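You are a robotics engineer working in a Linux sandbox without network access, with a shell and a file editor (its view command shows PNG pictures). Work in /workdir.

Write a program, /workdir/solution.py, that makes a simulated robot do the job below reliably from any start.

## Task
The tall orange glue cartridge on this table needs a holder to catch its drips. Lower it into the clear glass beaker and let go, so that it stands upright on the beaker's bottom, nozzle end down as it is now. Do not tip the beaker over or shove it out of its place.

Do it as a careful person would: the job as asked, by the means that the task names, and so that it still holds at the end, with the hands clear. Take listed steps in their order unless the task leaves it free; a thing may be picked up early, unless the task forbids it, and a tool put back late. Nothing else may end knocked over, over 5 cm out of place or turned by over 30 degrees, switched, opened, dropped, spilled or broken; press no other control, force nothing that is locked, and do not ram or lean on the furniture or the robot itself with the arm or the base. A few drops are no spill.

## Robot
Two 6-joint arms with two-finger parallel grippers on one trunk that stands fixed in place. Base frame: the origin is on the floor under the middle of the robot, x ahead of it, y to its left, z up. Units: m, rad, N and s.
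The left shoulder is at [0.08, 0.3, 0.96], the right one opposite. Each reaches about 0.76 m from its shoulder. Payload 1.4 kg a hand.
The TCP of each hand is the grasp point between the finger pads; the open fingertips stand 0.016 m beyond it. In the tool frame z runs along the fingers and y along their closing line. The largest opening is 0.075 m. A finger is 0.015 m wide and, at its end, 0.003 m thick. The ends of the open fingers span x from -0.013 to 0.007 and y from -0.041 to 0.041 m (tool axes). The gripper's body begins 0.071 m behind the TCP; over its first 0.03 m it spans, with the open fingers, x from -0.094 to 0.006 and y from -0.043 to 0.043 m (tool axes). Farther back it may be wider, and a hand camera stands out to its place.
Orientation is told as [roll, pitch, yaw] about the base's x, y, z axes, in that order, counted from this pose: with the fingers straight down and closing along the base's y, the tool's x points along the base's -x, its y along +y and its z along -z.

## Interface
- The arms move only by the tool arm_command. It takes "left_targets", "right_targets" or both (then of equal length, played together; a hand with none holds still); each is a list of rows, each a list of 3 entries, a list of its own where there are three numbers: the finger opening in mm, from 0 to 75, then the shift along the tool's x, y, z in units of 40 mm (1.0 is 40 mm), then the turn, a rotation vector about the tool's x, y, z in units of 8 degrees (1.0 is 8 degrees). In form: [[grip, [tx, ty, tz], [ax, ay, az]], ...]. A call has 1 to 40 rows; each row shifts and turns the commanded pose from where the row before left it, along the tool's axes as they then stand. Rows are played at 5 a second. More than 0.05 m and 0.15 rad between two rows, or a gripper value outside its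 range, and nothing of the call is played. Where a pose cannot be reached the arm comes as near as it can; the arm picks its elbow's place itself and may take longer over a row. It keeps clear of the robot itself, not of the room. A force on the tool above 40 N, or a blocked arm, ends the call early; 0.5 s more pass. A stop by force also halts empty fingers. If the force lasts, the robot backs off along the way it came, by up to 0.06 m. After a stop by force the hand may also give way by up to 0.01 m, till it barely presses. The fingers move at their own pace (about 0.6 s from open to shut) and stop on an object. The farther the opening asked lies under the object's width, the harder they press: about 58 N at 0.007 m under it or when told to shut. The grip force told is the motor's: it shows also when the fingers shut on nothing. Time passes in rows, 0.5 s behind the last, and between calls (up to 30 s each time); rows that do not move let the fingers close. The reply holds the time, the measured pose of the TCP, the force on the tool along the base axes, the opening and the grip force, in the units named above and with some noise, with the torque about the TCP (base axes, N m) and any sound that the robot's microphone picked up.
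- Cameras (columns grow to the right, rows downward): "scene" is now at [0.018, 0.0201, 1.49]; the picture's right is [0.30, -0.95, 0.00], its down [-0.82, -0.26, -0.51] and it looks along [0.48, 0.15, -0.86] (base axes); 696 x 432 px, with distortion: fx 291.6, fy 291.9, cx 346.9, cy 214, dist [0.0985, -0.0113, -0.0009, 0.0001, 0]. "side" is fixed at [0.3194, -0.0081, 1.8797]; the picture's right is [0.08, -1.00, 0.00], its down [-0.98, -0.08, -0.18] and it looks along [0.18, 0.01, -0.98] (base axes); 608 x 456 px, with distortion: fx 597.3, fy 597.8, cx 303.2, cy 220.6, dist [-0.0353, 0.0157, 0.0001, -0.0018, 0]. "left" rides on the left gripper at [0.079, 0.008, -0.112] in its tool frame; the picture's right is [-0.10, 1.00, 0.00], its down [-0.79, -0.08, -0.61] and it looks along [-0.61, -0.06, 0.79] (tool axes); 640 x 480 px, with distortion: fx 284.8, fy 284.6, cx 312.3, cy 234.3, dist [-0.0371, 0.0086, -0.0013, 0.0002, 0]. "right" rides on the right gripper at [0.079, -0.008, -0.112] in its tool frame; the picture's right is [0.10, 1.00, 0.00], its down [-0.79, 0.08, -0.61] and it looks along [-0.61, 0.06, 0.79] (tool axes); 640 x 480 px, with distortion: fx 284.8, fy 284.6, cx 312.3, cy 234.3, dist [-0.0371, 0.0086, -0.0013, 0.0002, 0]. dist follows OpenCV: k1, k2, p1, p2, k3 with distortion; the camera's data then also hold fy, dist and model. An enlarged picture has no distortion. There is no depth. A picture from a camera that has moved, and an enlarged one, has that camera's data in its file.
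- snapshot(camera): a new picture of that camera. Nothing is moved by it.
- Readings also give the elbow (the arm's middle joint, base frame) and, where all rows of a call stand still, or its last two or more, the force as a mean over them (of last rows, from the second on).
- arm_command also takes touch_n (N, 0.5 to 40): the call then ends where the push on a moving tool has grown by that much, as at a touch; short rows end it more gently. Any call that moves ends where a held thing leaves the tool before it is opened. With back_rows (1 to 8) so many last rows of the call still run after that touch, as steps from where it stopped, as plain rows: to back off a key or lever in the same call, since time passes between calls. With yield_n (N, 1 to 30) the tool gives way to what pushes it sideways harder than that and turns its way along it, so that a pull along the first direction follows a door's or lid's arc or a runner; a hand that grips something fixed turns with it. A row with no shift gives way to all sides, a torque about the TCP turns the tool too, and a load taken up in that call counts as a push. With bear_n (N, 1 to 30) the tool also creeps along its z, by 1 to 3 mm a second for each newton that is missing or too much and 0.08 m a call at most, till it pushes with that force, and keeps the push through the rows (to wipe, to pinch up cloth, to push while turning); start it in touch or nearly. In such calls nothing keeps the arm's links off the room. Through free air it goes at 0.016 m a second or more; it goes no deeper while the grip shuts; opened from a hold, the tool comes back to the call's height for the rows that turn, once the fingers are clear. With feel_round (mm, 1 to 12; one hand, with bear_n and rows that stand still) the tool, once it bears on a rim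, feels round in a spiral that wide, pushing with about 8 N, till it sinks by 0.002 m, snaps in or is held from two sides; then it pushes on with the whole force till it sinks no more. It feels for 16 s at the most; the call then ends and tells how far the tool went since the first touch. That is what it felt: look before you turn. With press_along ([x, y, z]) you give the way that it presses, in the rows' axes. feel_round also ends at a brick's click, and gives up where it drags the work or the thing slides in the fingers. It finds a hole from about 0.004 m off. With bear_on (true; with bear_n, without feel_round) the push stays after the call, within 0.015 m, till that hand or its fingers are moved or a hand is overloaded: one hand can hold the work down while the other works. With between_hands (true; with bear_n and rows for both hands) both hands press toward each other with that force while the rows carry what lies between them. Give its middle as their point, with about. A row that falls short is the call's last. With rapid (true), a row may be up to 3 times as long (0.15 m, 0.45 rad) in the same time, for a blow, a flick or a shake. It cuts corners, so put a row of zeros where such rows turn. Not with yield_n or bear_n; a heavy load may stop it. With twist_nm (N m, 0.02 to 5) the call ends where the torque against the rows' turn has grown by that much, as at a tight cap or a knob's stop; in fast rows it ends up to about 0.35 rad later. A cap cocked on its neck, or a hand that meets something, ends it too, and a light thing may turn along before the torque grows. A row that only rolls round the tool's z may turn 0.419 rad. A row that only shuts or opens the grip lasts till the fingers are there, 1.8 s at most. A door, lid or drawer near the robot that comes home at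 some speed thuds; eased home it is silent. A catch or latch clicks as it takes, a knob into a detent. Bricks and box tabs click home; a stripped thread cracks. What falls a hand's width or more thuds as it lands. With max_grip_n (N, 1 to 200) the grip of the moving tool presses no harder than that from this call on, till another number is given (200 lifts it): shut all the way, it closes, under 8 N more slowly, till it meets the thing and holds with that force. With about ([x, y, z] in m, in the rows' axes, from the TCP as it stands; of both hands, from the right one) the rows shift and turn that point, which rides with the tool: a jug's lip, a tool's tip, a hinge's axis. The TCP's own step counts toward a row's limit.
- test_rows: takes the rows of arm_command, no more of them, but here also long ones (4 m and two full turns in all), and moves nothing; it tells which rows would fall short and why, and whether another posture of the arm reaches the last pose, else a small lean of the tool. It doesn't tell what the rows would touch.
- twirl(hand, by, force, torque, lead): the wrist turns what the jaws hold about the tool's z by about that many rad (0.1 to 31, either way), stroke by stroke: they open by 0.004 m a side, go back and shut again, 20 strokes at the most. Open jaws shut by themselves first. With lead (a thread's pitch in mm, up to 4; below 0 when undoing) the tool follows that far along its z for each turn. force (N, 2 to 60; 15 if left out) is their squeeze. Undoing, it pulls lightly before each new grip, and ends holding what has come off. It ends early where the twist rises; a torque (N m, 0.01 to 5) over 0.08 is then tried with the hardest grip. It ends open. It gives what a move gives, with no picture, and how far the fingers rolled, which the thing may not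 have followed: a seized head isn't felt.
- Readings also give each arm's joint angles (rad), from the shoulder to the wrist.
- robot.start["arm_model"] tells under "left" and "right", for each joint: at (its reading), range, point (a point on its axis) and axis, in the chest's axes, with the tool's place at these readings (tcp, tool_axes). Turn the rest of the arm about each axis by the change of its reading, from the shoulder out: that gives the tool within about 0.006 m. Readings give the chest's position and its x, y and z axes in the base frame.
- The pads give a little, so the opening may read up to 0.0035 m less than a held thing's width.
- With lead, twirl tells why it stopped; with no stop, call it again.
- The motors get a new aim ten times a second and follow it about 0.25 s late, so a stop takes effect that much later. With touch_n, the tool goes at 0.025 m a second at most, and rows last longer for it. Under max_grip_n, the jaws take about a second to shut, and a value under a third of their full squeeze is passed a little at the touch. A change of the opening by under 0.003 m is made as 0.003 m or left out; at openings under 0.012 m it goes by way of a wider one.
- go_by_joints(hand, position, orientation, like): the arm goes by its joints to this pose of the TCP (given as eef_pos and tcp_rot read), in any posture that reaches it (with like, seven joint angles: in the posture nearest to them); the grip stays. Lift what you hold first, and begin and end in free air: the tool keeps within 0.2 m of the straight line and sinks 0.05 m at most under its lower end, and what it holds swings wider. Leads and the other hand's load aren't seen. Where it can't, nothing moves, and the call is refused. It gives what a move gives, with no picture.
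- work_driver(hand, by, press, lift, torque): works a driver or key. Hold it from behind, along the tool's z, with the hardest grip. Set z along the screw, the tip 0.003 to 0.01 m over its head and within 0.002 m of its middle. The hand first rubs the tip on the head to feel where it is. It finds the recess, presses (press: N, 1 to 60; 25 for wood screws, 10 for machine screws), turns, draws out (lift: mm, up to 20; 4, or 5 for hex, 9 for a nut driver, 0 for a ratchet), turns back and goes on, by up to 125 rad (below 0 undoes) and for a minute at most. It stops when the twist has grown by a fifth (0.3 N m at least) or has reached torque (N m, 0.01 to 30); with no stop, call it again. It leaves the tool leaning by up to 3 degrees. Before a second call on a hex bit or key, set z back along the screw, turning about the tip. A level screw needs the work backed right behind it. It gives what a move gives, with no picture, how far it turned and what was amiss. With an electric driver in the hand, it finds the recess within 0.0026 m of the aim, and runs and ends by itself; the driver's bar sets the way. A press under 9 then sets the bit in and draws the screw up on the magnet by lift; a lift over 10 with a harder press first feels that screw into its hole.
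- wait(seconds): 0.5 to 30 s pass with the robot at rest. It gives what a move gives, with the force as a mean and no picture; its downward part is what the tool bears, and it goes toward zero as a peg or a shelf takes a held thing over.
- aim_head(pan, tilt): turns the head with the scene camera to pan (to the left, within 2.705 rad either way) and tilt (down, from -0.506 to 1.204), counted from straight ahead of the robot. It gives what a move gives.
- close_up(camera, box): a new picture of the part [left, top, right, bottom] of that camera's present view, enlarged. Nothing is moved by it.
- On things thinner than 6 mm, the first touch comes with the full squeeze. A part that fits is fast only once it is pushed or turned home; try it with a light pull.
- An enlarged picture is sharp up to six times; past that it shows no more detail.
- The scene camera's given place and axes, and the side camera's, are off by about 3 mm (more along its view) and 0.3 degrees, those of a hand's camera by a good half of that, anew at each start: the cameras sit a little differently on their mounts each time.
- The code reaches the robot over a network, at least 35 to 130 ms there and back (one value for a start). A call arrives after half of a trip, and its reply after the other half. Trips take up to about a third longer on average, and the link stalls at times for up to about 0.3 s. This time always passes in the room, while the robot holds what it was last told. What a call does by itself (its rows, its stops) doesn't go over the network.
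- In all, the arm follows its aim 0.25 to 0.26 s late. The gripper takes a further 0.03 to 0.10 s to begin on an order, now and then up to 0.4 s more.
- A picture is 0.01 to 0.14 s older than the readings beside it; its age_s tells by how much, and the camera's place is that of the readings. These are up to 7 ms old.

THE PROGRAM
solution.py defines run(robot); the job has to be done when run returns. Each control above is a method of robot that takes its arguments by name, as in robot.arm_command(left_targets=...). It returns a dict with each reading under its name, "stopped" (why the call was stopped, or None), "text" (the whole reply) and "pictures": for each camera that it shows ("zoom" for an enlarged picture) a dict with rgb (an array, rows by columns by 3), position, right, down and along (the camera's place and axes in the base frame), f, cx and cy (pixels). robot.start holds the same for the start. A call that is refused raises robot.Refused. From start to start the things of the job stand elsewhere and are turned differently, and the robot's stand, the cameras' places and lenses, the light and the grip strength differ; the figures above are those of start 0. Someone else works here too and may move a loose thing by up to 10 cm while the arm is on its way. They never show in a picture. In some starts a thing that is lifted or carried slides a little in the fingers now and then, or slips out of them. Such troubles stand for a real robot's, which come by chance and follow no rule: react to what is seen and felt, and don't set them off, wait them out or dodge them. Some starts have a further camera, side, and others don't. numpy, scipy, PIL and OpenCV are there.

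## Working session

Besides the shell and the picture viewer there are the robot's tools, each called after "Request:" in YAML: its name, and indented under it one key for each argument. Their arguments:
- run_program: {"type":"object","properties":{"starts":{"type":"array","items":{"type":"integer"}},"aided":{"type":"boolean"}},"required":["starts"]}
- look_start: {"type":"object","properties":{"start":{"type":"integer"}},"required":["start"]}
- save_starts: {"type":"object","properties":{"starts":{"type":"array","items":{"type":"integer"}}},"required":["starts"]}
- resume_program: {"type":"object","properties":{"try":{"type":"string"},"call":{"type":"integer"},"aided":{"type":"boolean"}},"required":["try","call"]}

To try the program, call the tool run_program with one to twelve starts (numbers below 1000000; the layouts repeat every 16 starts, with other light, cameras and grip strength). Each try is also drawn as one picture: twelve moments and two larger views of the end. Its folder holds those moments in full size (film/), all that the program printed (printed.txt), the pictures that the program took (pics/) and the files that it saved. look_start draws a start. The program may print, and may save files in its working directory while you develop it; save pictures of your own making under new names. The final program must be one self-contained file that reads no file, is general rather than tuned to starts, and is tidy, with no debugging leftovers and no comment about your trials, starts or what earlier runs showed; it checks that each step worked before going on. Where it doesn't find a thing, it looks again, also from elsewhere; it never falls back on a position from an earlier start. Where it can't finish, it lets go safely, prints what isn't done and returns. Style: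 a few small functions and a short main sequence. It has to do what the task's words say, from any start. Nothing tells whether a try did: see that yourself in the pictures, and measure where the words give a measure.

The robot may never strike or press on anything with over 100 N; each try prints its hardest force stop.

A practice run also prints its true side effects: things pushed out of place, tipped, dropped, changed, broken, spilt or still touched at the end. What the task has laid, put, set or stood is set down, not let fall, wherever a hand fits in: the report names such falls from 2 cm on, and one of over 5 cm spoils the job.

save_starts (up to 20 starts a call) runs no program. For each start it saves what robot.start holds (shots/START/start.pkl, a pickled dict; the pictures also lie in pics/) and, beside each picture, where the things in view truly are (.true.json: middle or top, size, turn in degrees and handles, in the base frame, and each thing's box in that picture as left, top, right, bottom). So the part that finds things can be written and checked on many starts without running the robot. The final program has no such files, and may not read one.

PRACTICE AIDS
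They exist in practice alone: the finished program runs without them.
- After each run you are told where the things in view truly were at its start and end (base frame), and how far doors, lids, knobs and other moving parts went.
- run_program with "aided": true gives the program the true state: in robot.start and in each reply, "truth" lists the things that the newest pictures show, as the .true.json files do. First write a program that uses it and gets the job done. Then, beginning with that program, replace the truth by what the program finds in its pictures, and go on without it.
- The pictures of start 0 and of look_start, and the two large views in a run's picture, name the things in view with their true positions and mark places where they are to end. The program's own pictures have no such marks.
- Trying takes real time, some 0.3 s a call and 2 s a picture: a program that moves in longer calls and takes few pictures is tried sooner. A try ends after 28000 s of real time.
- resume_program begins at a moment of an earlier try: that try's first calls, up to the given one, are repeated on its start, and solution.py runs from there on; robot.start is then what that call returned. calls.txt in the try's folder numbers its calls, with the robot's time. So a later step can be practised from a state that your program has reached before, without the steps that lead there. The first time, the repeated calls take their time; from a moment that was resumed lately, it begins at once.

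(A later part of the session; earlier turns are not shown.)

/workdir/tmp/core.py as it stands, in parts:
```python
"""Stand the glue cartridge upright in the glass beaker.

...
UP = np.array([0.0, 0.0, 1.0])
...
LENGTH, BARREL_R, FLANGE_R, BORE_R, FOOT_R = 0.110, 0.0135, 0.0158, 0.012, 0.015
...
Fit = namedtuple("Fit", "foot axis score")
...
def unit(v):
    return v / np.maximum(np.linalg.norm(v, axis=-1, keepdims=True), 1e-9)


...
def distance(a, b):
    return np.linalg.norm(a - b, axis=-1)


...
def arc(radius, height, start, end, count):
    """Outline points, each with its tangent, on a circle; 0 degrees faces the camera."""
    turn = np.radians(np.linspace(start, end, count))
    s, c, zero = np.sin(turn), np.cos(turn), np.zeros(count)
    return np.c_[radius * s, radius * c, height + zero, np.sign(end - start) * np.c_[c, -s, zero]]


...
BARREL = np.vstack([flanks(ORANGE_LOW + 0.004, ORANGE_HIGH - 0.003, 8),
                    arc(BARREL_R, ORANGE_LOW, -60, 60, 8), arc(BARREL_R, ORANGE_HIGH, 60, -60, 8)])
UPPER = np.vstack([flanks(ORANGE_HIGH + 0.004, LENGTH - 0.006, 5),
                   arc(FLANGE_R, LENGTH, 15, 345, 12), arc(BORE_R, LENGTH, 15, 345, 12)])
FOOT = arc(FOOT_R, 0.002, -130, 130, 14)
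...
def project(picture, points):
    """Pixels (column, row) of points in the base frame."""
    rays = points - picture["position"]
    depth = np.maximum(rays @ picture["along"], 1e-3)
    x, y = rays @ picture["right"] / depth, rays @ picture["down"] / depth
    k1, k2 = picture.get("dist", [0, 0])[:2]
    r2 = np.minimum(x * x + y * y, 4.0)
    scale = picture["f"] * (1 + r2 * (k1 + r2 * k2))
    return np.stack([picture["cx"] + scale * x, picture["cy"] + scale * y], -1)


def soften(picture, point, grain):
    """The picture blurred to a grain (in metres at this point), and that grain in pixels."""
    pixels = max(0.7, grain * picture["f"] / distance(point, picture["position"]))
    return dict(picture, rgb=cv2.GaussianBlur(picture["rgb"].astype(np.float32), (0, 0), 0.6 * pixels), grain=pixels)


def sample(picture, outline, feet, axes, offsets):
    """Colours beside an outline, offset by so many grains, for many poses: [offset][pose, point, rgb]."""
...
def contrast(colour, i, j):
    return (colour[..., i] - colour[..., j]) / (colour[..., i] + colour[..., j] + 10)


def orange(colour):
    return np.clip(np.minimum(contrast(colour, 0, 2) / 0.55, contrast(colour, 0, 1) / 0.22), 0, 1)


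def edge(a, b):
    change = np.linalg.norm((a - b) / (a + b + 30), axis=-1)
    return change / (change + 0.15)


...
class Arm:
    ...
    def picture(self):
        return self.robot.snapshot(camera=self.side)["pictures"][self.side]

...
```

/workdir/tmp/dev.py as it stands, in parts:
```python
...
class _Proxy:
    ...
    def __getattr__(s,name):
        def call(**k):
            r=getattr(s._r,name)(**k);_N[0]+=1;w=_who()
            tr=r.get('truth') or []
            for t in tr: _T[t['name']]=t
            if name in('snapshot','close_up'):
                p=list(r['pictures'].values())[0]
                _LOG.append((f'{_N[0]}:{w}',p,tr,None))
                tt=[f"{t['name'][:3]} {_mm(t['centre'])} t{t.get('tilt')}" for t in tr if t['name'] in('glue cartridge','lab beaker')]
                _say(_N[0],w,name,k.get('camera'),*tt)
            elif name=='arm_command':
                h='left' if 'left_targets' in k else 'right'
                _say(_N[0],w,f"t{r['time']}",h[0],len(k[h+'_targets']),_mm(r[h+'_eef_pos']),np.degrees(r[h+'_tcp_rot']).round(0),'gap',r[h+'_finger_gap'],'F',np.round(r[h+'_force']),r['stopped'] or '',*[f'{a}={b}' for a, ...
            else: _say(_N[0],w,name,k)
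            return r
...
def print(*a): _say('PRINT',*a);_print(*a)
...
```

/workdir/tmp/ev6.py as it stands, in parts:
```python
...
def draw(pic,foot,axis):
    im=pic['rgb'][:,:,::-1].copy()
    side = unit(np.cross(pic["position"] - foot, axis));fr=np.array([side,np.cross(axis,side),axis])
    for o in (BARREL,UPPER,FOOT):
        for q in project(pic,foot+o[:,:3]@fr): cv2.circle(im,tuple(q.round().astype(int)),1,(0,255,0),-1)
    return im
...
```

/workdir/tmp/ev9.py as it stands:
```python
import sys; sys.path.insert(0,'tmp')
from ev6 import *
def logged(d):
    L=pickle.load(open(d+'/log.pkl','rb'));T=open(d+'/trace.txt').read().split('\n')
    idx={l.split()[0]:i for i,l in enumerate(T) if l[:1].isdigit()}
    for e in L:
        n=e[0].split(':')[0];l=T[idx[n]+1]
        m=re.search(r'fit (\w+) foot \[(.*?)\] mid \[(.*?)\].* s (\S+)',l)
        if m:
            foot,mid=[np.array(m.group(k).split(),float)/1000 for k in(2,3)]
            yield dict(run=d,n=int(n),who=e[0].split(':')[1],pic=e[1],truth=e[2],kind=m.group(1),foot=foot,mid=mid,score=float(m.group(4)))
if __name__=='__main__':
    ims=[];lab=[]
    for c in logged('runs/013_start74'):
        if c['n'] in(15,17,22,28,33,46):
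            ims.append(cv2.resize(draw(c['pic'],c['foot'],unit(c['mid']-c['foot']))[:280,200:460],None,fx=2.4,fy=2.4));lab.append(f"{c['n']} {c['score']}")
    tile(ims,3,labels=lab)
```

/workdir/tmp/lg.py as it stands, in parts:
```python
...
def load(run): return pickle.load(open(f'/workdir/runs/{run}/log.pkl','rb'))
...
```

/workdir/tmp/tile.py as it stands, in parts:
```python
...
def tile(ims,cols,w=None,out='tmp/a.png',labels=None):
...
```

View /workdir/tmp/a.png

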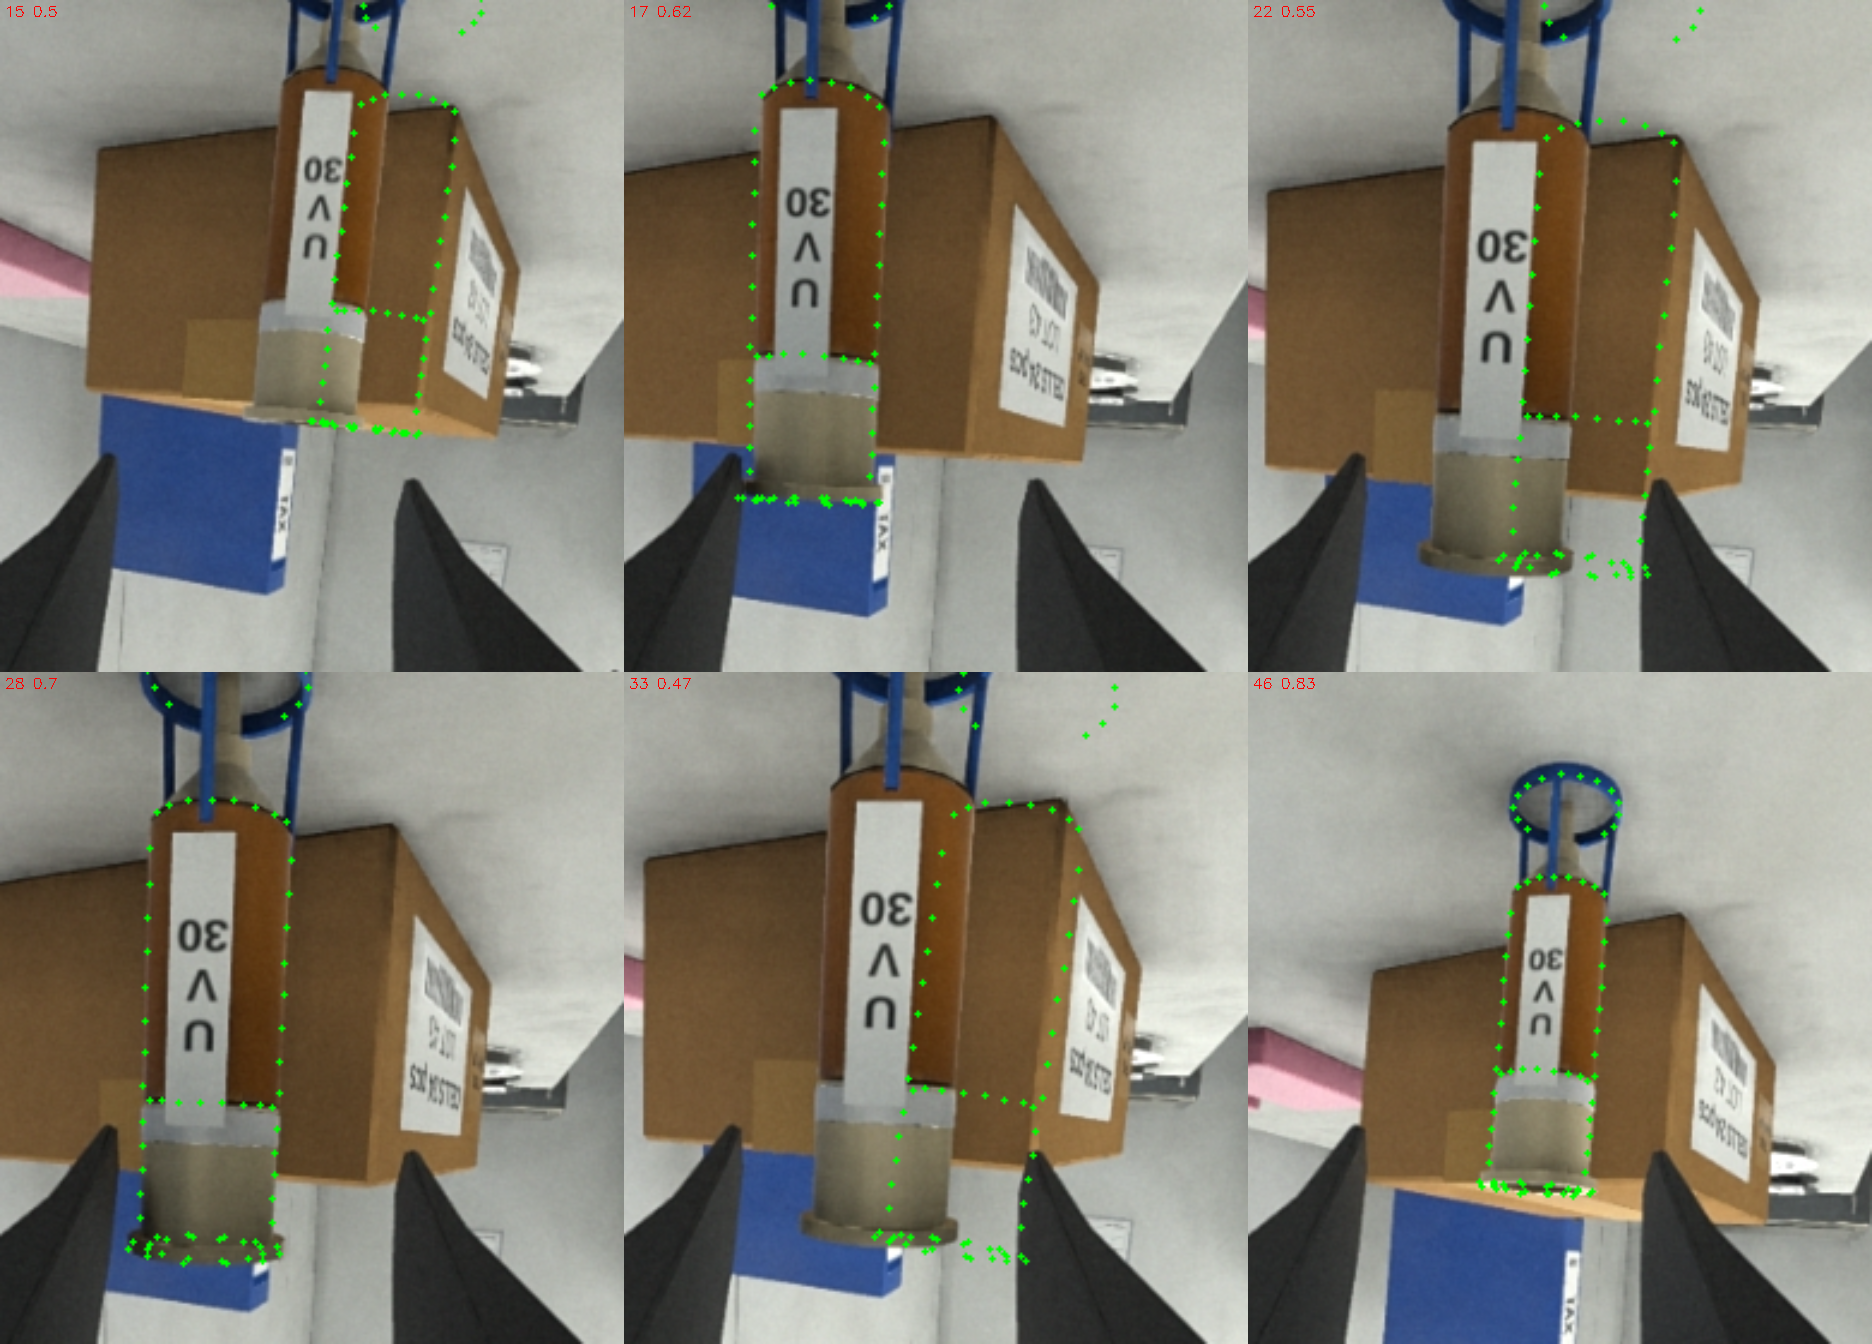

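```bash
cd /workdir && cat > tmp/mkset.py <<'EOF'
import sys; sys.path.insert(0,'tmp')
from ev9 import *
H=[];S=[]
for d in sorted(glob.glob('runs/*/log.pkl')):
    d=d[:-8]
    try: C=list(logged(d))
    except Exception as e: print(d,'skip',repr(e)[:60]);continue
    h=[c for c in C if c['kind']=='cart' and 'dist' in c['pic']]
    s=[c for c in C if 'dist' not in c['pic']]
    print(d[5:],len(h),len(s),end=' | ')
    H+=h;S+=s
pickle.dump(H,open('tmp/hand.pkl','wb'));pickle.dump(S,open('tmp/head.pkl','wb'));print(len(H),len(S))
EOF
python3 tmp/mkset.py; ls -la tmp/*.pkl; free -g
```

```text
runs/004_start0 skip FileNotFoundError(2, 'No such file or directory')
runs/004_start1 skip FileNotFoundError(2, 'No such file or directory')
runs/004_start14 skip FileNotFoundError(2, 'No such file or directory')
runs/004_start3 skip FileNotFoundError(2, 'No such file or directory')
runs/006_start10 skip FileNotFoundError(2, 'No such file or directory')
runs/006_start11 skip FileNotFoundError(2, 'No such file or directory')
runs/006_start12 skip FileNotFoundError(2, 'No such file or directory')
runs/006_start13 skip FileNotFoundError(2, 'No such file or directory')
runs/006_start15 skip FileNotFoundError(2, 'No such file or directory')
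runs/006_start2 skip FileNotFoundError(2, 'No such file or directory')
runs/006_start4 skip FileNotFoundError(2, 'No such file or directory')
runs/006_start5 skip FileNotFoundError(2, 'No such file or directory')
runs/006_start6 skip FileNotFoundError(2, 'No such file or directory')
runs/006_start7 skip FileNotFoundError(2, 'No such file or directory')
runs/006_start8 skip FileNotFoundError(2, 'No such file or directory')
runs/006_start9 skip FileNotFoundError(2, 'No such file or directory')
007_start17 8 8 | 007_start19 8 10 | 007_start30 26 67 | 008_start30 7 75 | 008_start32 8 8 | 008_start33 9 10 | 008_start34 19 13 | 008_start35 9 8 | 008_start36 10 10 | 008_start37 12 10 | 008_start38 9 8 | 008_start39 13 13 | 008_start40 9 8 | 008_start41 8 8 | 008_start42 9 10 | 010_start3 8 8 | 010_start30 10 10 | 010_start39 15 13 | 010_start43 11 12 | 010_start44 9 10 | 010_start45 10 8 | 010_start46 8 8 | 010_start47 10 8 | 010_start48 11 10 | 010_start49 10 10 | 010_start50 9 8 | 010_start51 9 10 | 012_start52 13 9 | 012_start53 11 7 | 012_start54 10 7 | 012_start55 12 12 | 012_start56 12 9 | 012_start57 14 10 | 012_start58 12 7 | 012_start59 10 7 | 012_start60 10 7 | 012_start61 11 7 | 012_start62 12 7 | 012_start65 20 12 | 013_start66 11 6 | 013_start67 12 8 | 013_start68 12 8 | 013_start69 15 8 | 013_start70 17 10 | 013_start71 15 10 | 013_start72 13 10 | 013_start73 12 8 | 013_start74 18 98 | 013_start75 12 10 | 013_start78 11 8 | 013_start81 14 10 | 593 676
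-rw-r--r-- 1 agent agent 547430300 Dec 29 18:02 tmp/hand.pkl
-rw-r--r-- 1 agent agent 613421624 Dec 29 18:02 tmp/head.pkl
               total        used        free      shared  buff/cache   available
Mem:               3           0           1           0           1           3
Swap:              0           0           0
```

```bash
cd /workdir && cat > tmp/mkset2.py <<'EOF'
import pickle,itertools,numpy as np
H=pickle.load(open('tmp/hand.pkl','rb'));out=[]
for run,g in itertools.groupby(H,key=lambda c:c['run']):
    g=list(g)
    if run.endswith('013_start74'): out+=g;continue
    if '007' in run or '008_start30' in run: continue
    pk=[c for c in g if c['who'].startswith('pick_up/s')]
    sel=[pk[0],pk[-1]]+[c for c in g if '__init__' in c['who']][:1]+[c for c in g if c['who'].startswith('lift')][-1:]+[c for c in g if c['who'].startswith('lower')][-1:]
    out+=sel
pickle.dump(out,open('tmp/hand.pkl','wb'));print(len(out));del H,out
S=pickle.load(open('tmp/head.pkl','rb'));out=[]
for run,g in itertools.groupby(S,key=lambda c:c['run']):
    g=[c for c in g if c['kind']=='cart']
    if len(g)>14: g=g[:14]
    out+=g
pickle.dump(out,open('tmp/head.pkl','wb'));print(len(out))
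EOF
python3 tmp/mkset2.py
cat > tmp/ev10.py <<'EOF'
import sys; sys.path.insert(0,'tmp')
from ev9 import *
def face(heights,angles):
    return np.vstack([arc(BARREL_R,h,-angles,angles,7) for h in heights])
FO=face(np.linspace(0.036,0.074,4),55);FP=face(np.linspace(0.086,0.102,3),50)
def comps(c):
    ax=unit(c['mid']-c['foot'])[None];ft=c['foot'][None];soft=soften(c['pic'],c['foot'],0.0008)
    core,inner,outer=sample(soft,BARREL,ft,ax,(3,1,-1))
    fo,=sample(soft,FO,ft,ax,(0,));fp,=sample(soft,FP,ft,ax,(0,))
    ring, inside, outside = [contrast(k, 2, 0) for k in sample(soft, FOOT, ft, ax, (0, 2.5, -2.5))]
    return [orange(core).mean(),orange(fo).mean(),orange(fp).mean(),(orange(inner)-orange(outer)).mean(),edge(inner,outer).mean(),edge(*sample(soft,UPPER,ft,ax,(1,-1))).mean(),np.clip(ring - np.maximum(inside, outside), -0.1, 0.4).mean()]
if __name__=='__main__':
  np.set_printoptions(precision=2,suppress=True,linewidth=150)
  print('core face pale step edge upper foot')
  H=pickle.load(open('tmp/hand.pkl','rb'))
  R=np.array([comps(c) for c in H]);ok=np.array([c['score']>0.58 for c in H])
  print('hand',ok.sum());print(np.percentile(R[ok],[0,2,10,50,90,98,100],axis=0))
  for c,r in zip(H,R):
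    if c['score']<=0.58: print(c['run'][5:],c['n'],c['who'],c['score'],r)
  del H
  S=pickle.load(open('tmp/head.pkl','rb'));R=np.array([comps(c) for c in S]);G={}
  for c,r in zip(S,R):
    t={x['name']:x for x in c['truth']};ct=t.get('glue cartridge');bk=t.get('lab beaker')
    true=ct and distance(np.array(ct['centre']),c['mid'])<0.025 and ct.get('tilt',0)<20
    k='false' if not true else 'carried' if 'carried' in c['who'] else 'inbeaker' if bk and distance(np.array(ct['centre']),np.array(bk['centre']))<0.04 else 'table'
    G.setdefault(k,[]).append(np.r_[r,c['score']])
  for k,v in G.items(): print(k,len(v));print(np.percentile(v,[0,10,50,90,100],axis=0))
EOF
python3 tmp/ev10.py
```

```text
225
293
core face pale step edge upper foot
hand 219
[[ 0.47  0.47  0.    0.15  0.38  0.45 -0.03]
 [ 0.52  0.52  0.01  0.21  0.48  0.48 -0.02]
 [ 0.67  0.56  0.06  0.25  0.55  0.52 -0.01]
 [ 0.79  0.93  0.12  0.37  0.67  0.61  0.1 ]
 [ 0.88  0.98  0.21  0.48  0.71  0.71  0.15]
 [ 0.91  0.99  0.24  0.52  0.73  0.76  0.19]
 [ 0.94  1.    1.    0.58  0.77  0.78  0.2 ]]
010_start49 15 pick_up/see_cartridge 0.57 [ 0.87  0.92  0.97  0.16  0.34  0.63 -0.01]
013_start68 15 pick_up/sight_grasp/see_cartridge 0.42 [ 0.59  0.61  0.51  0.12  0.31  0.37 -0.  ]
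013_start74 15 pick_up/sight_grasp/see_cartridge 0.5 [ 0.65  0.75  0.41  0.19  0.46  0.33 -0.02]
013_start74 22 pick_up/sight_grasp/see_cartridge 0.55 [0.71 0.76 0.28 0.25 0.49 0.27 0.  ]
013_start74 33 pick_up/sight_grasp/see_cartridge 0.47 [0.72 0.72 0.17 0.11 0.35 0.28 0.01]
013_start81 15 pick_up/sight_grasp/see_cartridge 0.06 [ 0.05  0.01  0.    0.01  0.56  0.38 -0.  ]
table 185
[[0.27 0.32 0.   0.16 0.35 0.07 0.01 0.43]
 [0.54 0.76 0.01 0.26 0.55 0.16 0.13 0.78]
 [0.73 0.92 0.11 0.41 0.67 0.46 0.22 1.07]
 [0.84 0.97 0.8  0.48 0.73 0.64 0.33 1.22]
 [0.93 0.99 0.98 0.57 0.76 0.74 0.37 1.32]]
inbeaker 54
[[0.29 0.39 0.   0.14 0.5  0.27 0.07 0.53]
 [0.33 0.44 0.05 0.21 0.53 0.42 0.11 0.65]
 [0.63 0.76 0.11 0.35 0.62 0.5  0.18 1.03]
 [0.7  0.83 0.19 0.42 0.68 0.56 0.23 1.08]
 [0.78 0.88 0.26 0.45 0.71 0.64 0.28 1.1 ]]
false 18
[[ 0.    0.    0.    0.    0.16  0.14 -0.01  0.24]
 [ 0.    0.    0.    0.    0.24  0.18 -0.01  0.26]
 [ 0.    0.    0.    0.    0.34  0.36 -0.    0.41]
 [ 0.49  0.51  0.53  0.14  0.49  0.52  0.    0.47]
 [ 0.52  0.55  0.53  0.16  0.53  0.54  0.    0.49]]
carried 36
[[ 0.44  0.55  0.    0.11  0.4   0.12 -0.02  0.65]
 [ 0.49  0.68  0.    0.26  0.51  0.14  0.05  0.69]
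 [ 0.78  0.95  0.04  0.43  0.7   0.2   0.24  0.92]
 [ 0.85  0.99  0.15  0.5   0.73  0.3   0.3   1.05]
 [ 0.88  1.    0.24  0.63  0.76  0.43  0.33  1.12]]
```

```bash
cd /workdir && cat > tmp/ev11.py <<'EOF'
import sys; sys.path.insert(0,'tmp')
from ev10 import *
ims=[];lab=[]
def crop(c):
    im=draw(c['pic'],c['foot'],unit(c['mid']-c['foot']));q=project(c['pic'],c['mid']).astype(int)
    im=np.pad(im,((200,200),(200,200),(0,0)));return im[q[1]+50:q[1]+350,q[0]+100:q[0]+300]
for f in('hand','head'):
    H=pickle.load(open(f'tmp/{f}.pkl','rb'))
    for c in H:
        r=comps(c)
        if r[2]>0.3: ims.append(crop(c));lab.append(f"{c['run'][5:8]}_{c['run'][14:]} {c['n']} {c['score']}")
    del H
print(len(ims));tile(ims[:40],10,labels=lab)
EOF
python3 tmp/ev11.py
```

```text
36
```

View /workdir/tmp/a.png

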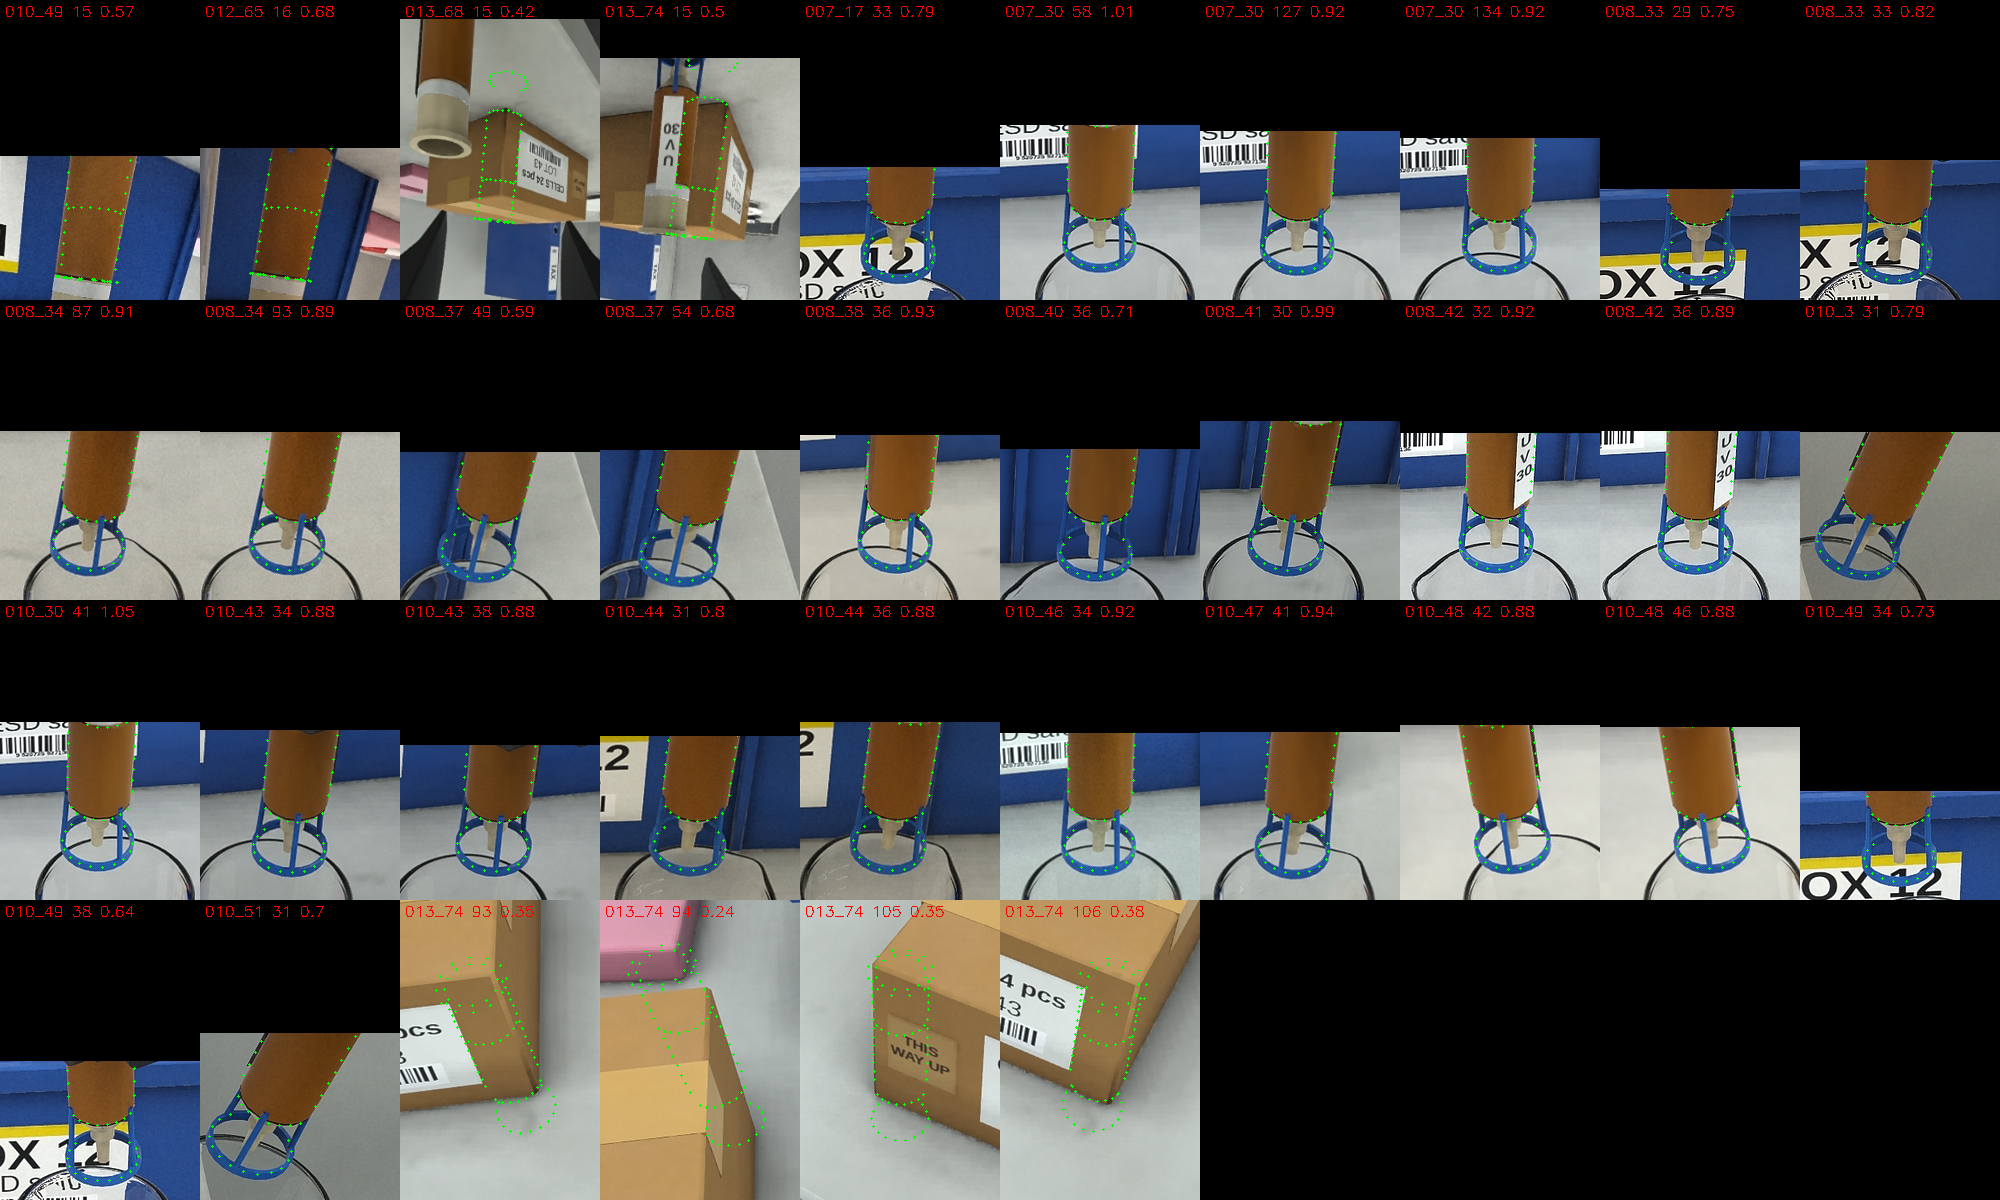

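```bash
cd /workdir && cat > tmp/ev12.py <<'EOF'
import sys,time; sys.path.insert(0,'tmp')
from ev9 import *
def face(*heights):
    return np.vstack([arc(BARREL_R,h,-55,55,6) for h in heights])
FO=face(0.04,0.055,0.07);FP=face(0.088,0.1)
def score2(picture, feet, axes):
    inner, outer = sample(picture, BARREL, feet, axes, (1, -1))
    barrel = orange(inner) - orange(outer) + edge(inner, outer)
    upper = edge(*sample(picture, UPPER, feet, axes, (1, -1)))
    ring, inside, outside = [contrast(c, 2, 0) for c in sample(picture, FOOT, feet, axes, (0, 2.5, -2.5))]
    foot = np.clip(ring - np.maximum(inside, outside), -0.1, 0.4)
    glue, plastic = [orange(*sample(picture, part, feet, axes, [0])).mean(1) for part in (FO, FP)]
    coloured = np.clip(glue / 0.35, 0, 1) * np.clip(1.5 - 2 * plastic, 0, 1)
    return coloured * (0.5 * barrel.mean(1) + 0.5 * upper.mean(1) + foot.mean(1))
def fit2(picture, score, foot, axis, spread, lean, grains=(0.003,0.0015,0.0008),counts=(2000,1000)+(300,)*6,seed=0):
    random = np.random.default_rng(seed)
    side = unit(np.cross(axis, picture["position"] - foot))
    leans = lean * np.array([side, np.cross(axis, side)])
    def poses(x):
        axes = unit(axis + x[:, 3:] @ leans)
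        return foot + x[:, :3] * spread + LENGTH / 2 * (axis - axes), axes
    mean, cover = np.zeros(5), np.eye(5)
    for grain in grains:
        soft = soften(picture, foot, grain)
        for count in counts:
            x = random.multivariate_normal(mean, cover, count)
            best = x[np.argsort(0.005 * (x * x).sum(1) - score(soft, *poses(x)))[:25]]
            move = best.mean(0) - mean
            cover = 0.3 * cover + 0.7 * np.cov(best.T) + 0.35 * np.outer(move, move) + 1e-5 * np.eye(5)
            mean = mean + move
        cover = 3 * cover
    feet, axes = poses(mean[None])
    return Fit(feet[0], axes[0], score(soft, feet, axes)[0])
def crop(pic,f):
    im=draw(pic,f.foot,f.axis);q=project(pic,f.foot+0.055*f.axis).astype(int)
    im=np.pad(im,((400,400),(400,400),(0,0)));return im[q[1]+250:q[1]+550,q[0]+300:q[0]+500]
if __name__=='__main__':
    H=pickle.load(open('tmp/hand.pkl','rb'));H=[c for c in H if c['score']<0.86 and not (c['n']==15 and c['run'][-2:] in('68','81'))]
    rng=np.random.default_rng(1);t=time.time()
    for c in H:
        ax=unit(c['mid']-c['foot'])
        if c['score']<0.7: fs=[fit2(c['pic'],score2,c['foot']+rng.normal(size=3)*0.012,ax,0.01,0.06,g,seed=s) for s in range(6) for g in((0.003,0.0015,0.0008),(0.0015,0.0008))]
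        else: fs=[fit2(c['pic'],score2,c['foot'],ax,0.003,0.02,(0.0015,0.0008))]
        c['gold']=max(fs,key=lambda f:f.score)
    print(len(H),time.time()-t)
    pickle.dump(H,open('tmp/hard.pkl','wb'))
    H.sort(key=lambda c:c['gold'].score)
    tile([crop(c['pic'],c['gold']) for c in H[:30]],10,labels=[f"{c['run'][14:]} {c['n']} {c['score']} {c['gold'].score:.2f}" for c in H[:30]])
EOF
python3 tmp/ev12.py
```

```text
38 20.719082832336426
```

View /workdir/tmp/a.png

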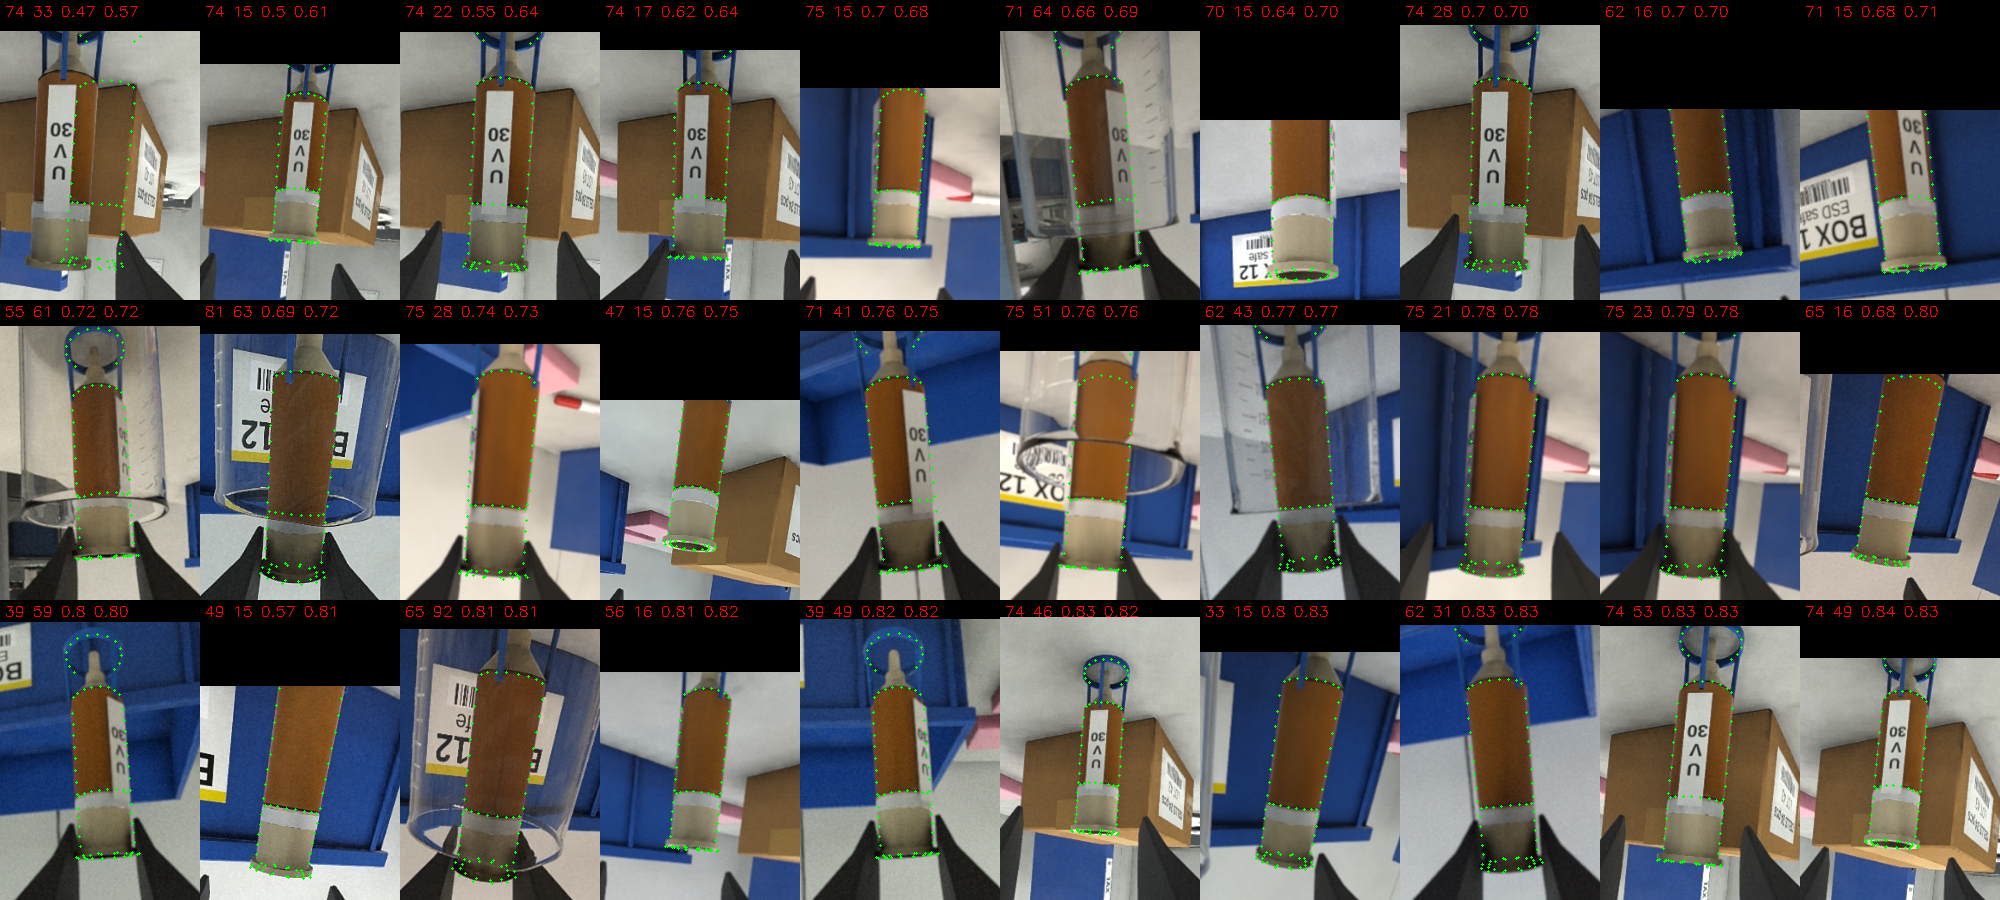

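```bash
cd /workdir && cat > tmp/ev13.py <<'EOF'
import sys,time; sys.path.insert(0,'tmp')
from ev12 import *
def mk(wb,wu,wf=1,prod=False):
  def score(picture, feet, axes):
    inner, outer = sample(picture, BARREL, feet, axes, (1, -1))
    barrel = (orange(inner) - orange(outer) + edge(inner, outer)).mean(1)
    upper = edge(*sample(picture, UPPER, feet, axes, (1, -1))).mean(1)
    ring, inside, outside = [contrast(c, 2, 0) for c in sample(picture, FOOT, feet, axes, (0, 2.5, -2.5))]
    foot = np.clip(ring - np.maximum(inside, outside), -0.1, 0.4).mean(1)
    glue, plastic = [orange(*sample(picture, part, feet, axes, [0])).mean(1) for part in (FO, FP)]
    coloured = np.clip(glue / 0.35, 0, 1) * np.clip(1.5 - 2 * plastic, 0, 1)
    if prod: return coloured*(wb*np.sqrt(np.maximum(barrel,0))*upper+wf*foot)
    return coloured * (wb * barrel + wu * upper + wf*foot)
  return score
H=pickle.load(open('tmp/hard.pkl','rb'))
for c in H:
    if c['run'].endswith('74') and c['n']==33:
        c['gold']=fit2(c['pic'],score2,np.array([.514,.134,.865]),UP,0.003,0.03,(0.0015,0.0008));print(c['gold'])
H.sort(key=lambda c:c['gold'].score)
def bench(name,F,n=8,cases=H[:12],sd=0.008):
    rng=np.random.default_rng(0);bad=[];t=time.time();sc=[];fs=[]
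    for c in cases:
        g=c['gold'];top=g.foot+LENGTH*g.axis
        for k in range(n):
            ax=unit(g.axis+rng.normal(size=3)*0.04);f=F(c['pic'],top+rng.normal(size=3)*sd-LENGTH*ax,ax)
            e=distance(f.foot+LENGTH*f.axis,top)
            if e>0.006: bad.append(f"{c['run'][14:]}/{c['n']}");fs.append(f.score)
            else: sc.append(f.score)
    from collections import Counter
    print(name,'bad',len(bad),'of',n*len(cases),dict(Counter(bad)),f'true min {min(sc):.2f} false max {max(fs,default=0):.2f} t {(time.time()-t)/n/len(cases):.2f}',flush=True)
if __name__=='__main__':
    bench('old',lambda p,f,a:fit2(p,cartridge_score,f,a,0.013,0.08))
    for w in((.5,.5),(.3,.8),(.25,1.0),(1.4,0,1,True)):
        s=mk(*w);bench(w,lambda p,f,a:fit2(p,s,f,a,0.013,0.08))
    s=mk(.3,.8)
    bench('fine',lambda p,f,a:fit2(p,s,f,a,0.013,0.08,(0.002,0.0012,0.0008)))
    bench('fine2',lambda p,f,a:fit2(p,s,f,a,0.013,0.08,(0.0015,0.0008),(4000,2000,1000)+(300,)*6))
EOF
python3 tmp/ev13.py
```

```text
Fit(foot=array([0.51881394, 0.13131955, 0.86372034]), axis=array([-0.02933718, -0.0284174 ,  0.99916554]), score=np.float32(0.5796877))
old bad 24 of 96 {'74/33': 8, '74/15': 7, '74/22': 4, '74/17': 1, '75/15': 1, '71/64': 1, '74/28': 2} true min 0.61 false max 0.70 t 0.14
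(0.5, 0.5) bad 12 of 96 {'74/33': 7, '74/22': 2, '71/64': 1, '81/63': 2} true min 0.58 false max 0.69 t 0.18
(0.3, 0.8) bad 29 of 96 {'74/33': 6, '75/15': 8, '71/64': 7, '81/63': 8} true min 0.61 false max 0.79 t 0.19
(0.25, 1.0) bad 26 of 96 {'74/33': 2, '75/15': 8, '71/64': 8, '81/63': 8} true min 0.69 false max 0.94 t 0.18
(1.4, 0, 1, True) bad 18 of 96 {'74/33': 4, '75/15': 4, '71/64': 2, '81/63': 8} true min 0.59 false max 0.85 t 0.18
fine bad 24 of 96 {'75/15': 8, '71/64': 8, '81/63': 8} true min 0.61 false max 0.81 t 0.17
fine2 bad 21 of 96 {'75/15': 8, '71/64': 8, '81/63': 5} true min 0.63 false max 0.81 t 0.22
```

```bash
cd /workdir && cat > tmp/ev14.py <<'EOF'
import sys; sys.path.insert(0,'tmp')
from ev13 import *
for w in((.5,.5),(.45,.6)):
    s=mk(*w)
    bench((w,'fine'),lambda p,f,a:fit2(p,s,f,a,0.013,0.08,(0.002,0.0012,0.0008)))
    bench((w,'fine2'),lambda p,f,a:fit2(p,s,f,a,0.013,0.08,(0.0015,0.0008),(4000,2000,1000)+(300,)*6))
    bench((w,'fine2 wide'),lambda p,f,a:fit2(p,s,f,a,0.013,0.08,(0.0015,0.0008),(4000,2000,1000)+(300,)*6),sd=0.014)
    bench((w,'both wide'),lambda p,f,a:max([fit2(p,s,f,a,0.013,0.08,g) for g in((0.003,0.0015,0.0008),(0.0015,0.0008))],key=lambda f:f.score),sd=0.014)
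    bench((w,'orig wide'),lambda p,f,a:fit2(p,s,f,a,0.013,0.08),sd=0.014)
ims=[];lab=[]
for c in H:
    if (c['run'][14:],c['n']) in(('75',15),('71',64),('81',63),('74',33)):
        for s in(mk(.5,.5),mk(.3,.8)):
            g=c['gold'];f=fit2(c['pic'],s,g.foot,g.axis,0.013,0.08,(0.002,0.0012,0.0008))
            ims.append(cv2.resize(crop(c['pic'],f),None,fx=2,fy=2));lab.append(str(np.round(1000*(f.foot+LENGTH*f.axis-g.foot-LENGTH*g.axis)))+str(np.degrees(f.axis[:2]).round()))
tile(ims,4,labels=lab)
EOF
python3 tmp/ev14.py
```

```text
Fit(foot=array([0.51881394, 0.13131955, 0.86372034]), axis=array([-0.02933718, -0.0284174 ,  0.99916554]), score=np.float32(0.5796877))
((0.5, 0.5), 'fine') bad 16 of 96 {'74/33': 5, '74/22': 1, '75/15': 2, '71/64': 2, '81/63': 6} true min 0.58 false max 0.73 t 0.17
((0.5, 0.5), 'fine2') bad 9 of 96 {'74/33': 1, '75/15': 3, '71/64': 1, '81/63': 4} true min 0.56 false max 0.74 t 0.21
((0.5, 0.5), 'fine2 wide') bad 18 of 96 {'74/33': 5, '74/22': 3, '74/17': 1, '75/15': 5, '71/64': 2, '55/61': 1, '81/63': 1} true min 0.60 false max 0.73 t 0.22
((0.5, 0.5), 'both wide') bad 21 of 96 {'74/33': 5, '74/22': 4, '74/17': 1, '75/15': 6, '71/64': 2, '74/28': 1, '81/63': 2} true min 0.58 false max 0.75 t 0.30
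((0.5, 0.5), 'orig wide') bad 20 of 96 {'74/33': 6, '74/15': 2, '74/22': 4, '74/17': 2, '75/15': 1, '71/64': 2, '74/28': 3} true min 0.58 false max 0.68 t 0.18
((0.45, 0.6), 'fine') bad 17 of 96 {'74/33': 4, '75/15': 2, '71/64': 4, '81/63': 7} true min 0.60 false max 0.75 t 0.17
((0.45, 0.6), 'fine2') bad 14 of 96 {'75/15': 4, '71/64': 5, '81/63': 5} true min 0.62 false max 0.76 t 0.22
((0.45, 0.6), 'fine2 wide') bad 18 of 96 {'74/33': 3, '74/22': 1, '75/15': 5, '71/64': 5, '55/61': 1, '81/63': 3} true min 0.62 false max 0.76 t 0.21
((0.45, 0.6), 'both wide') bad 25 of 96 {'74/33': 4, '74/22': 3, '74/17': 1, '75/15': 8, '71/64': 5, '81/63': 4} true min 0.60 false max 0.77 t 0.30
((0.45, 0.6), 'orig wide') bad 19 of 96 {'74/33': 6, '74/15': 1, '74/22': 4, '74/17': 1, '75/15': 1, '71/64': 3, '81/63': 3} true min 0.60 false max 0.71 t 0.18
```

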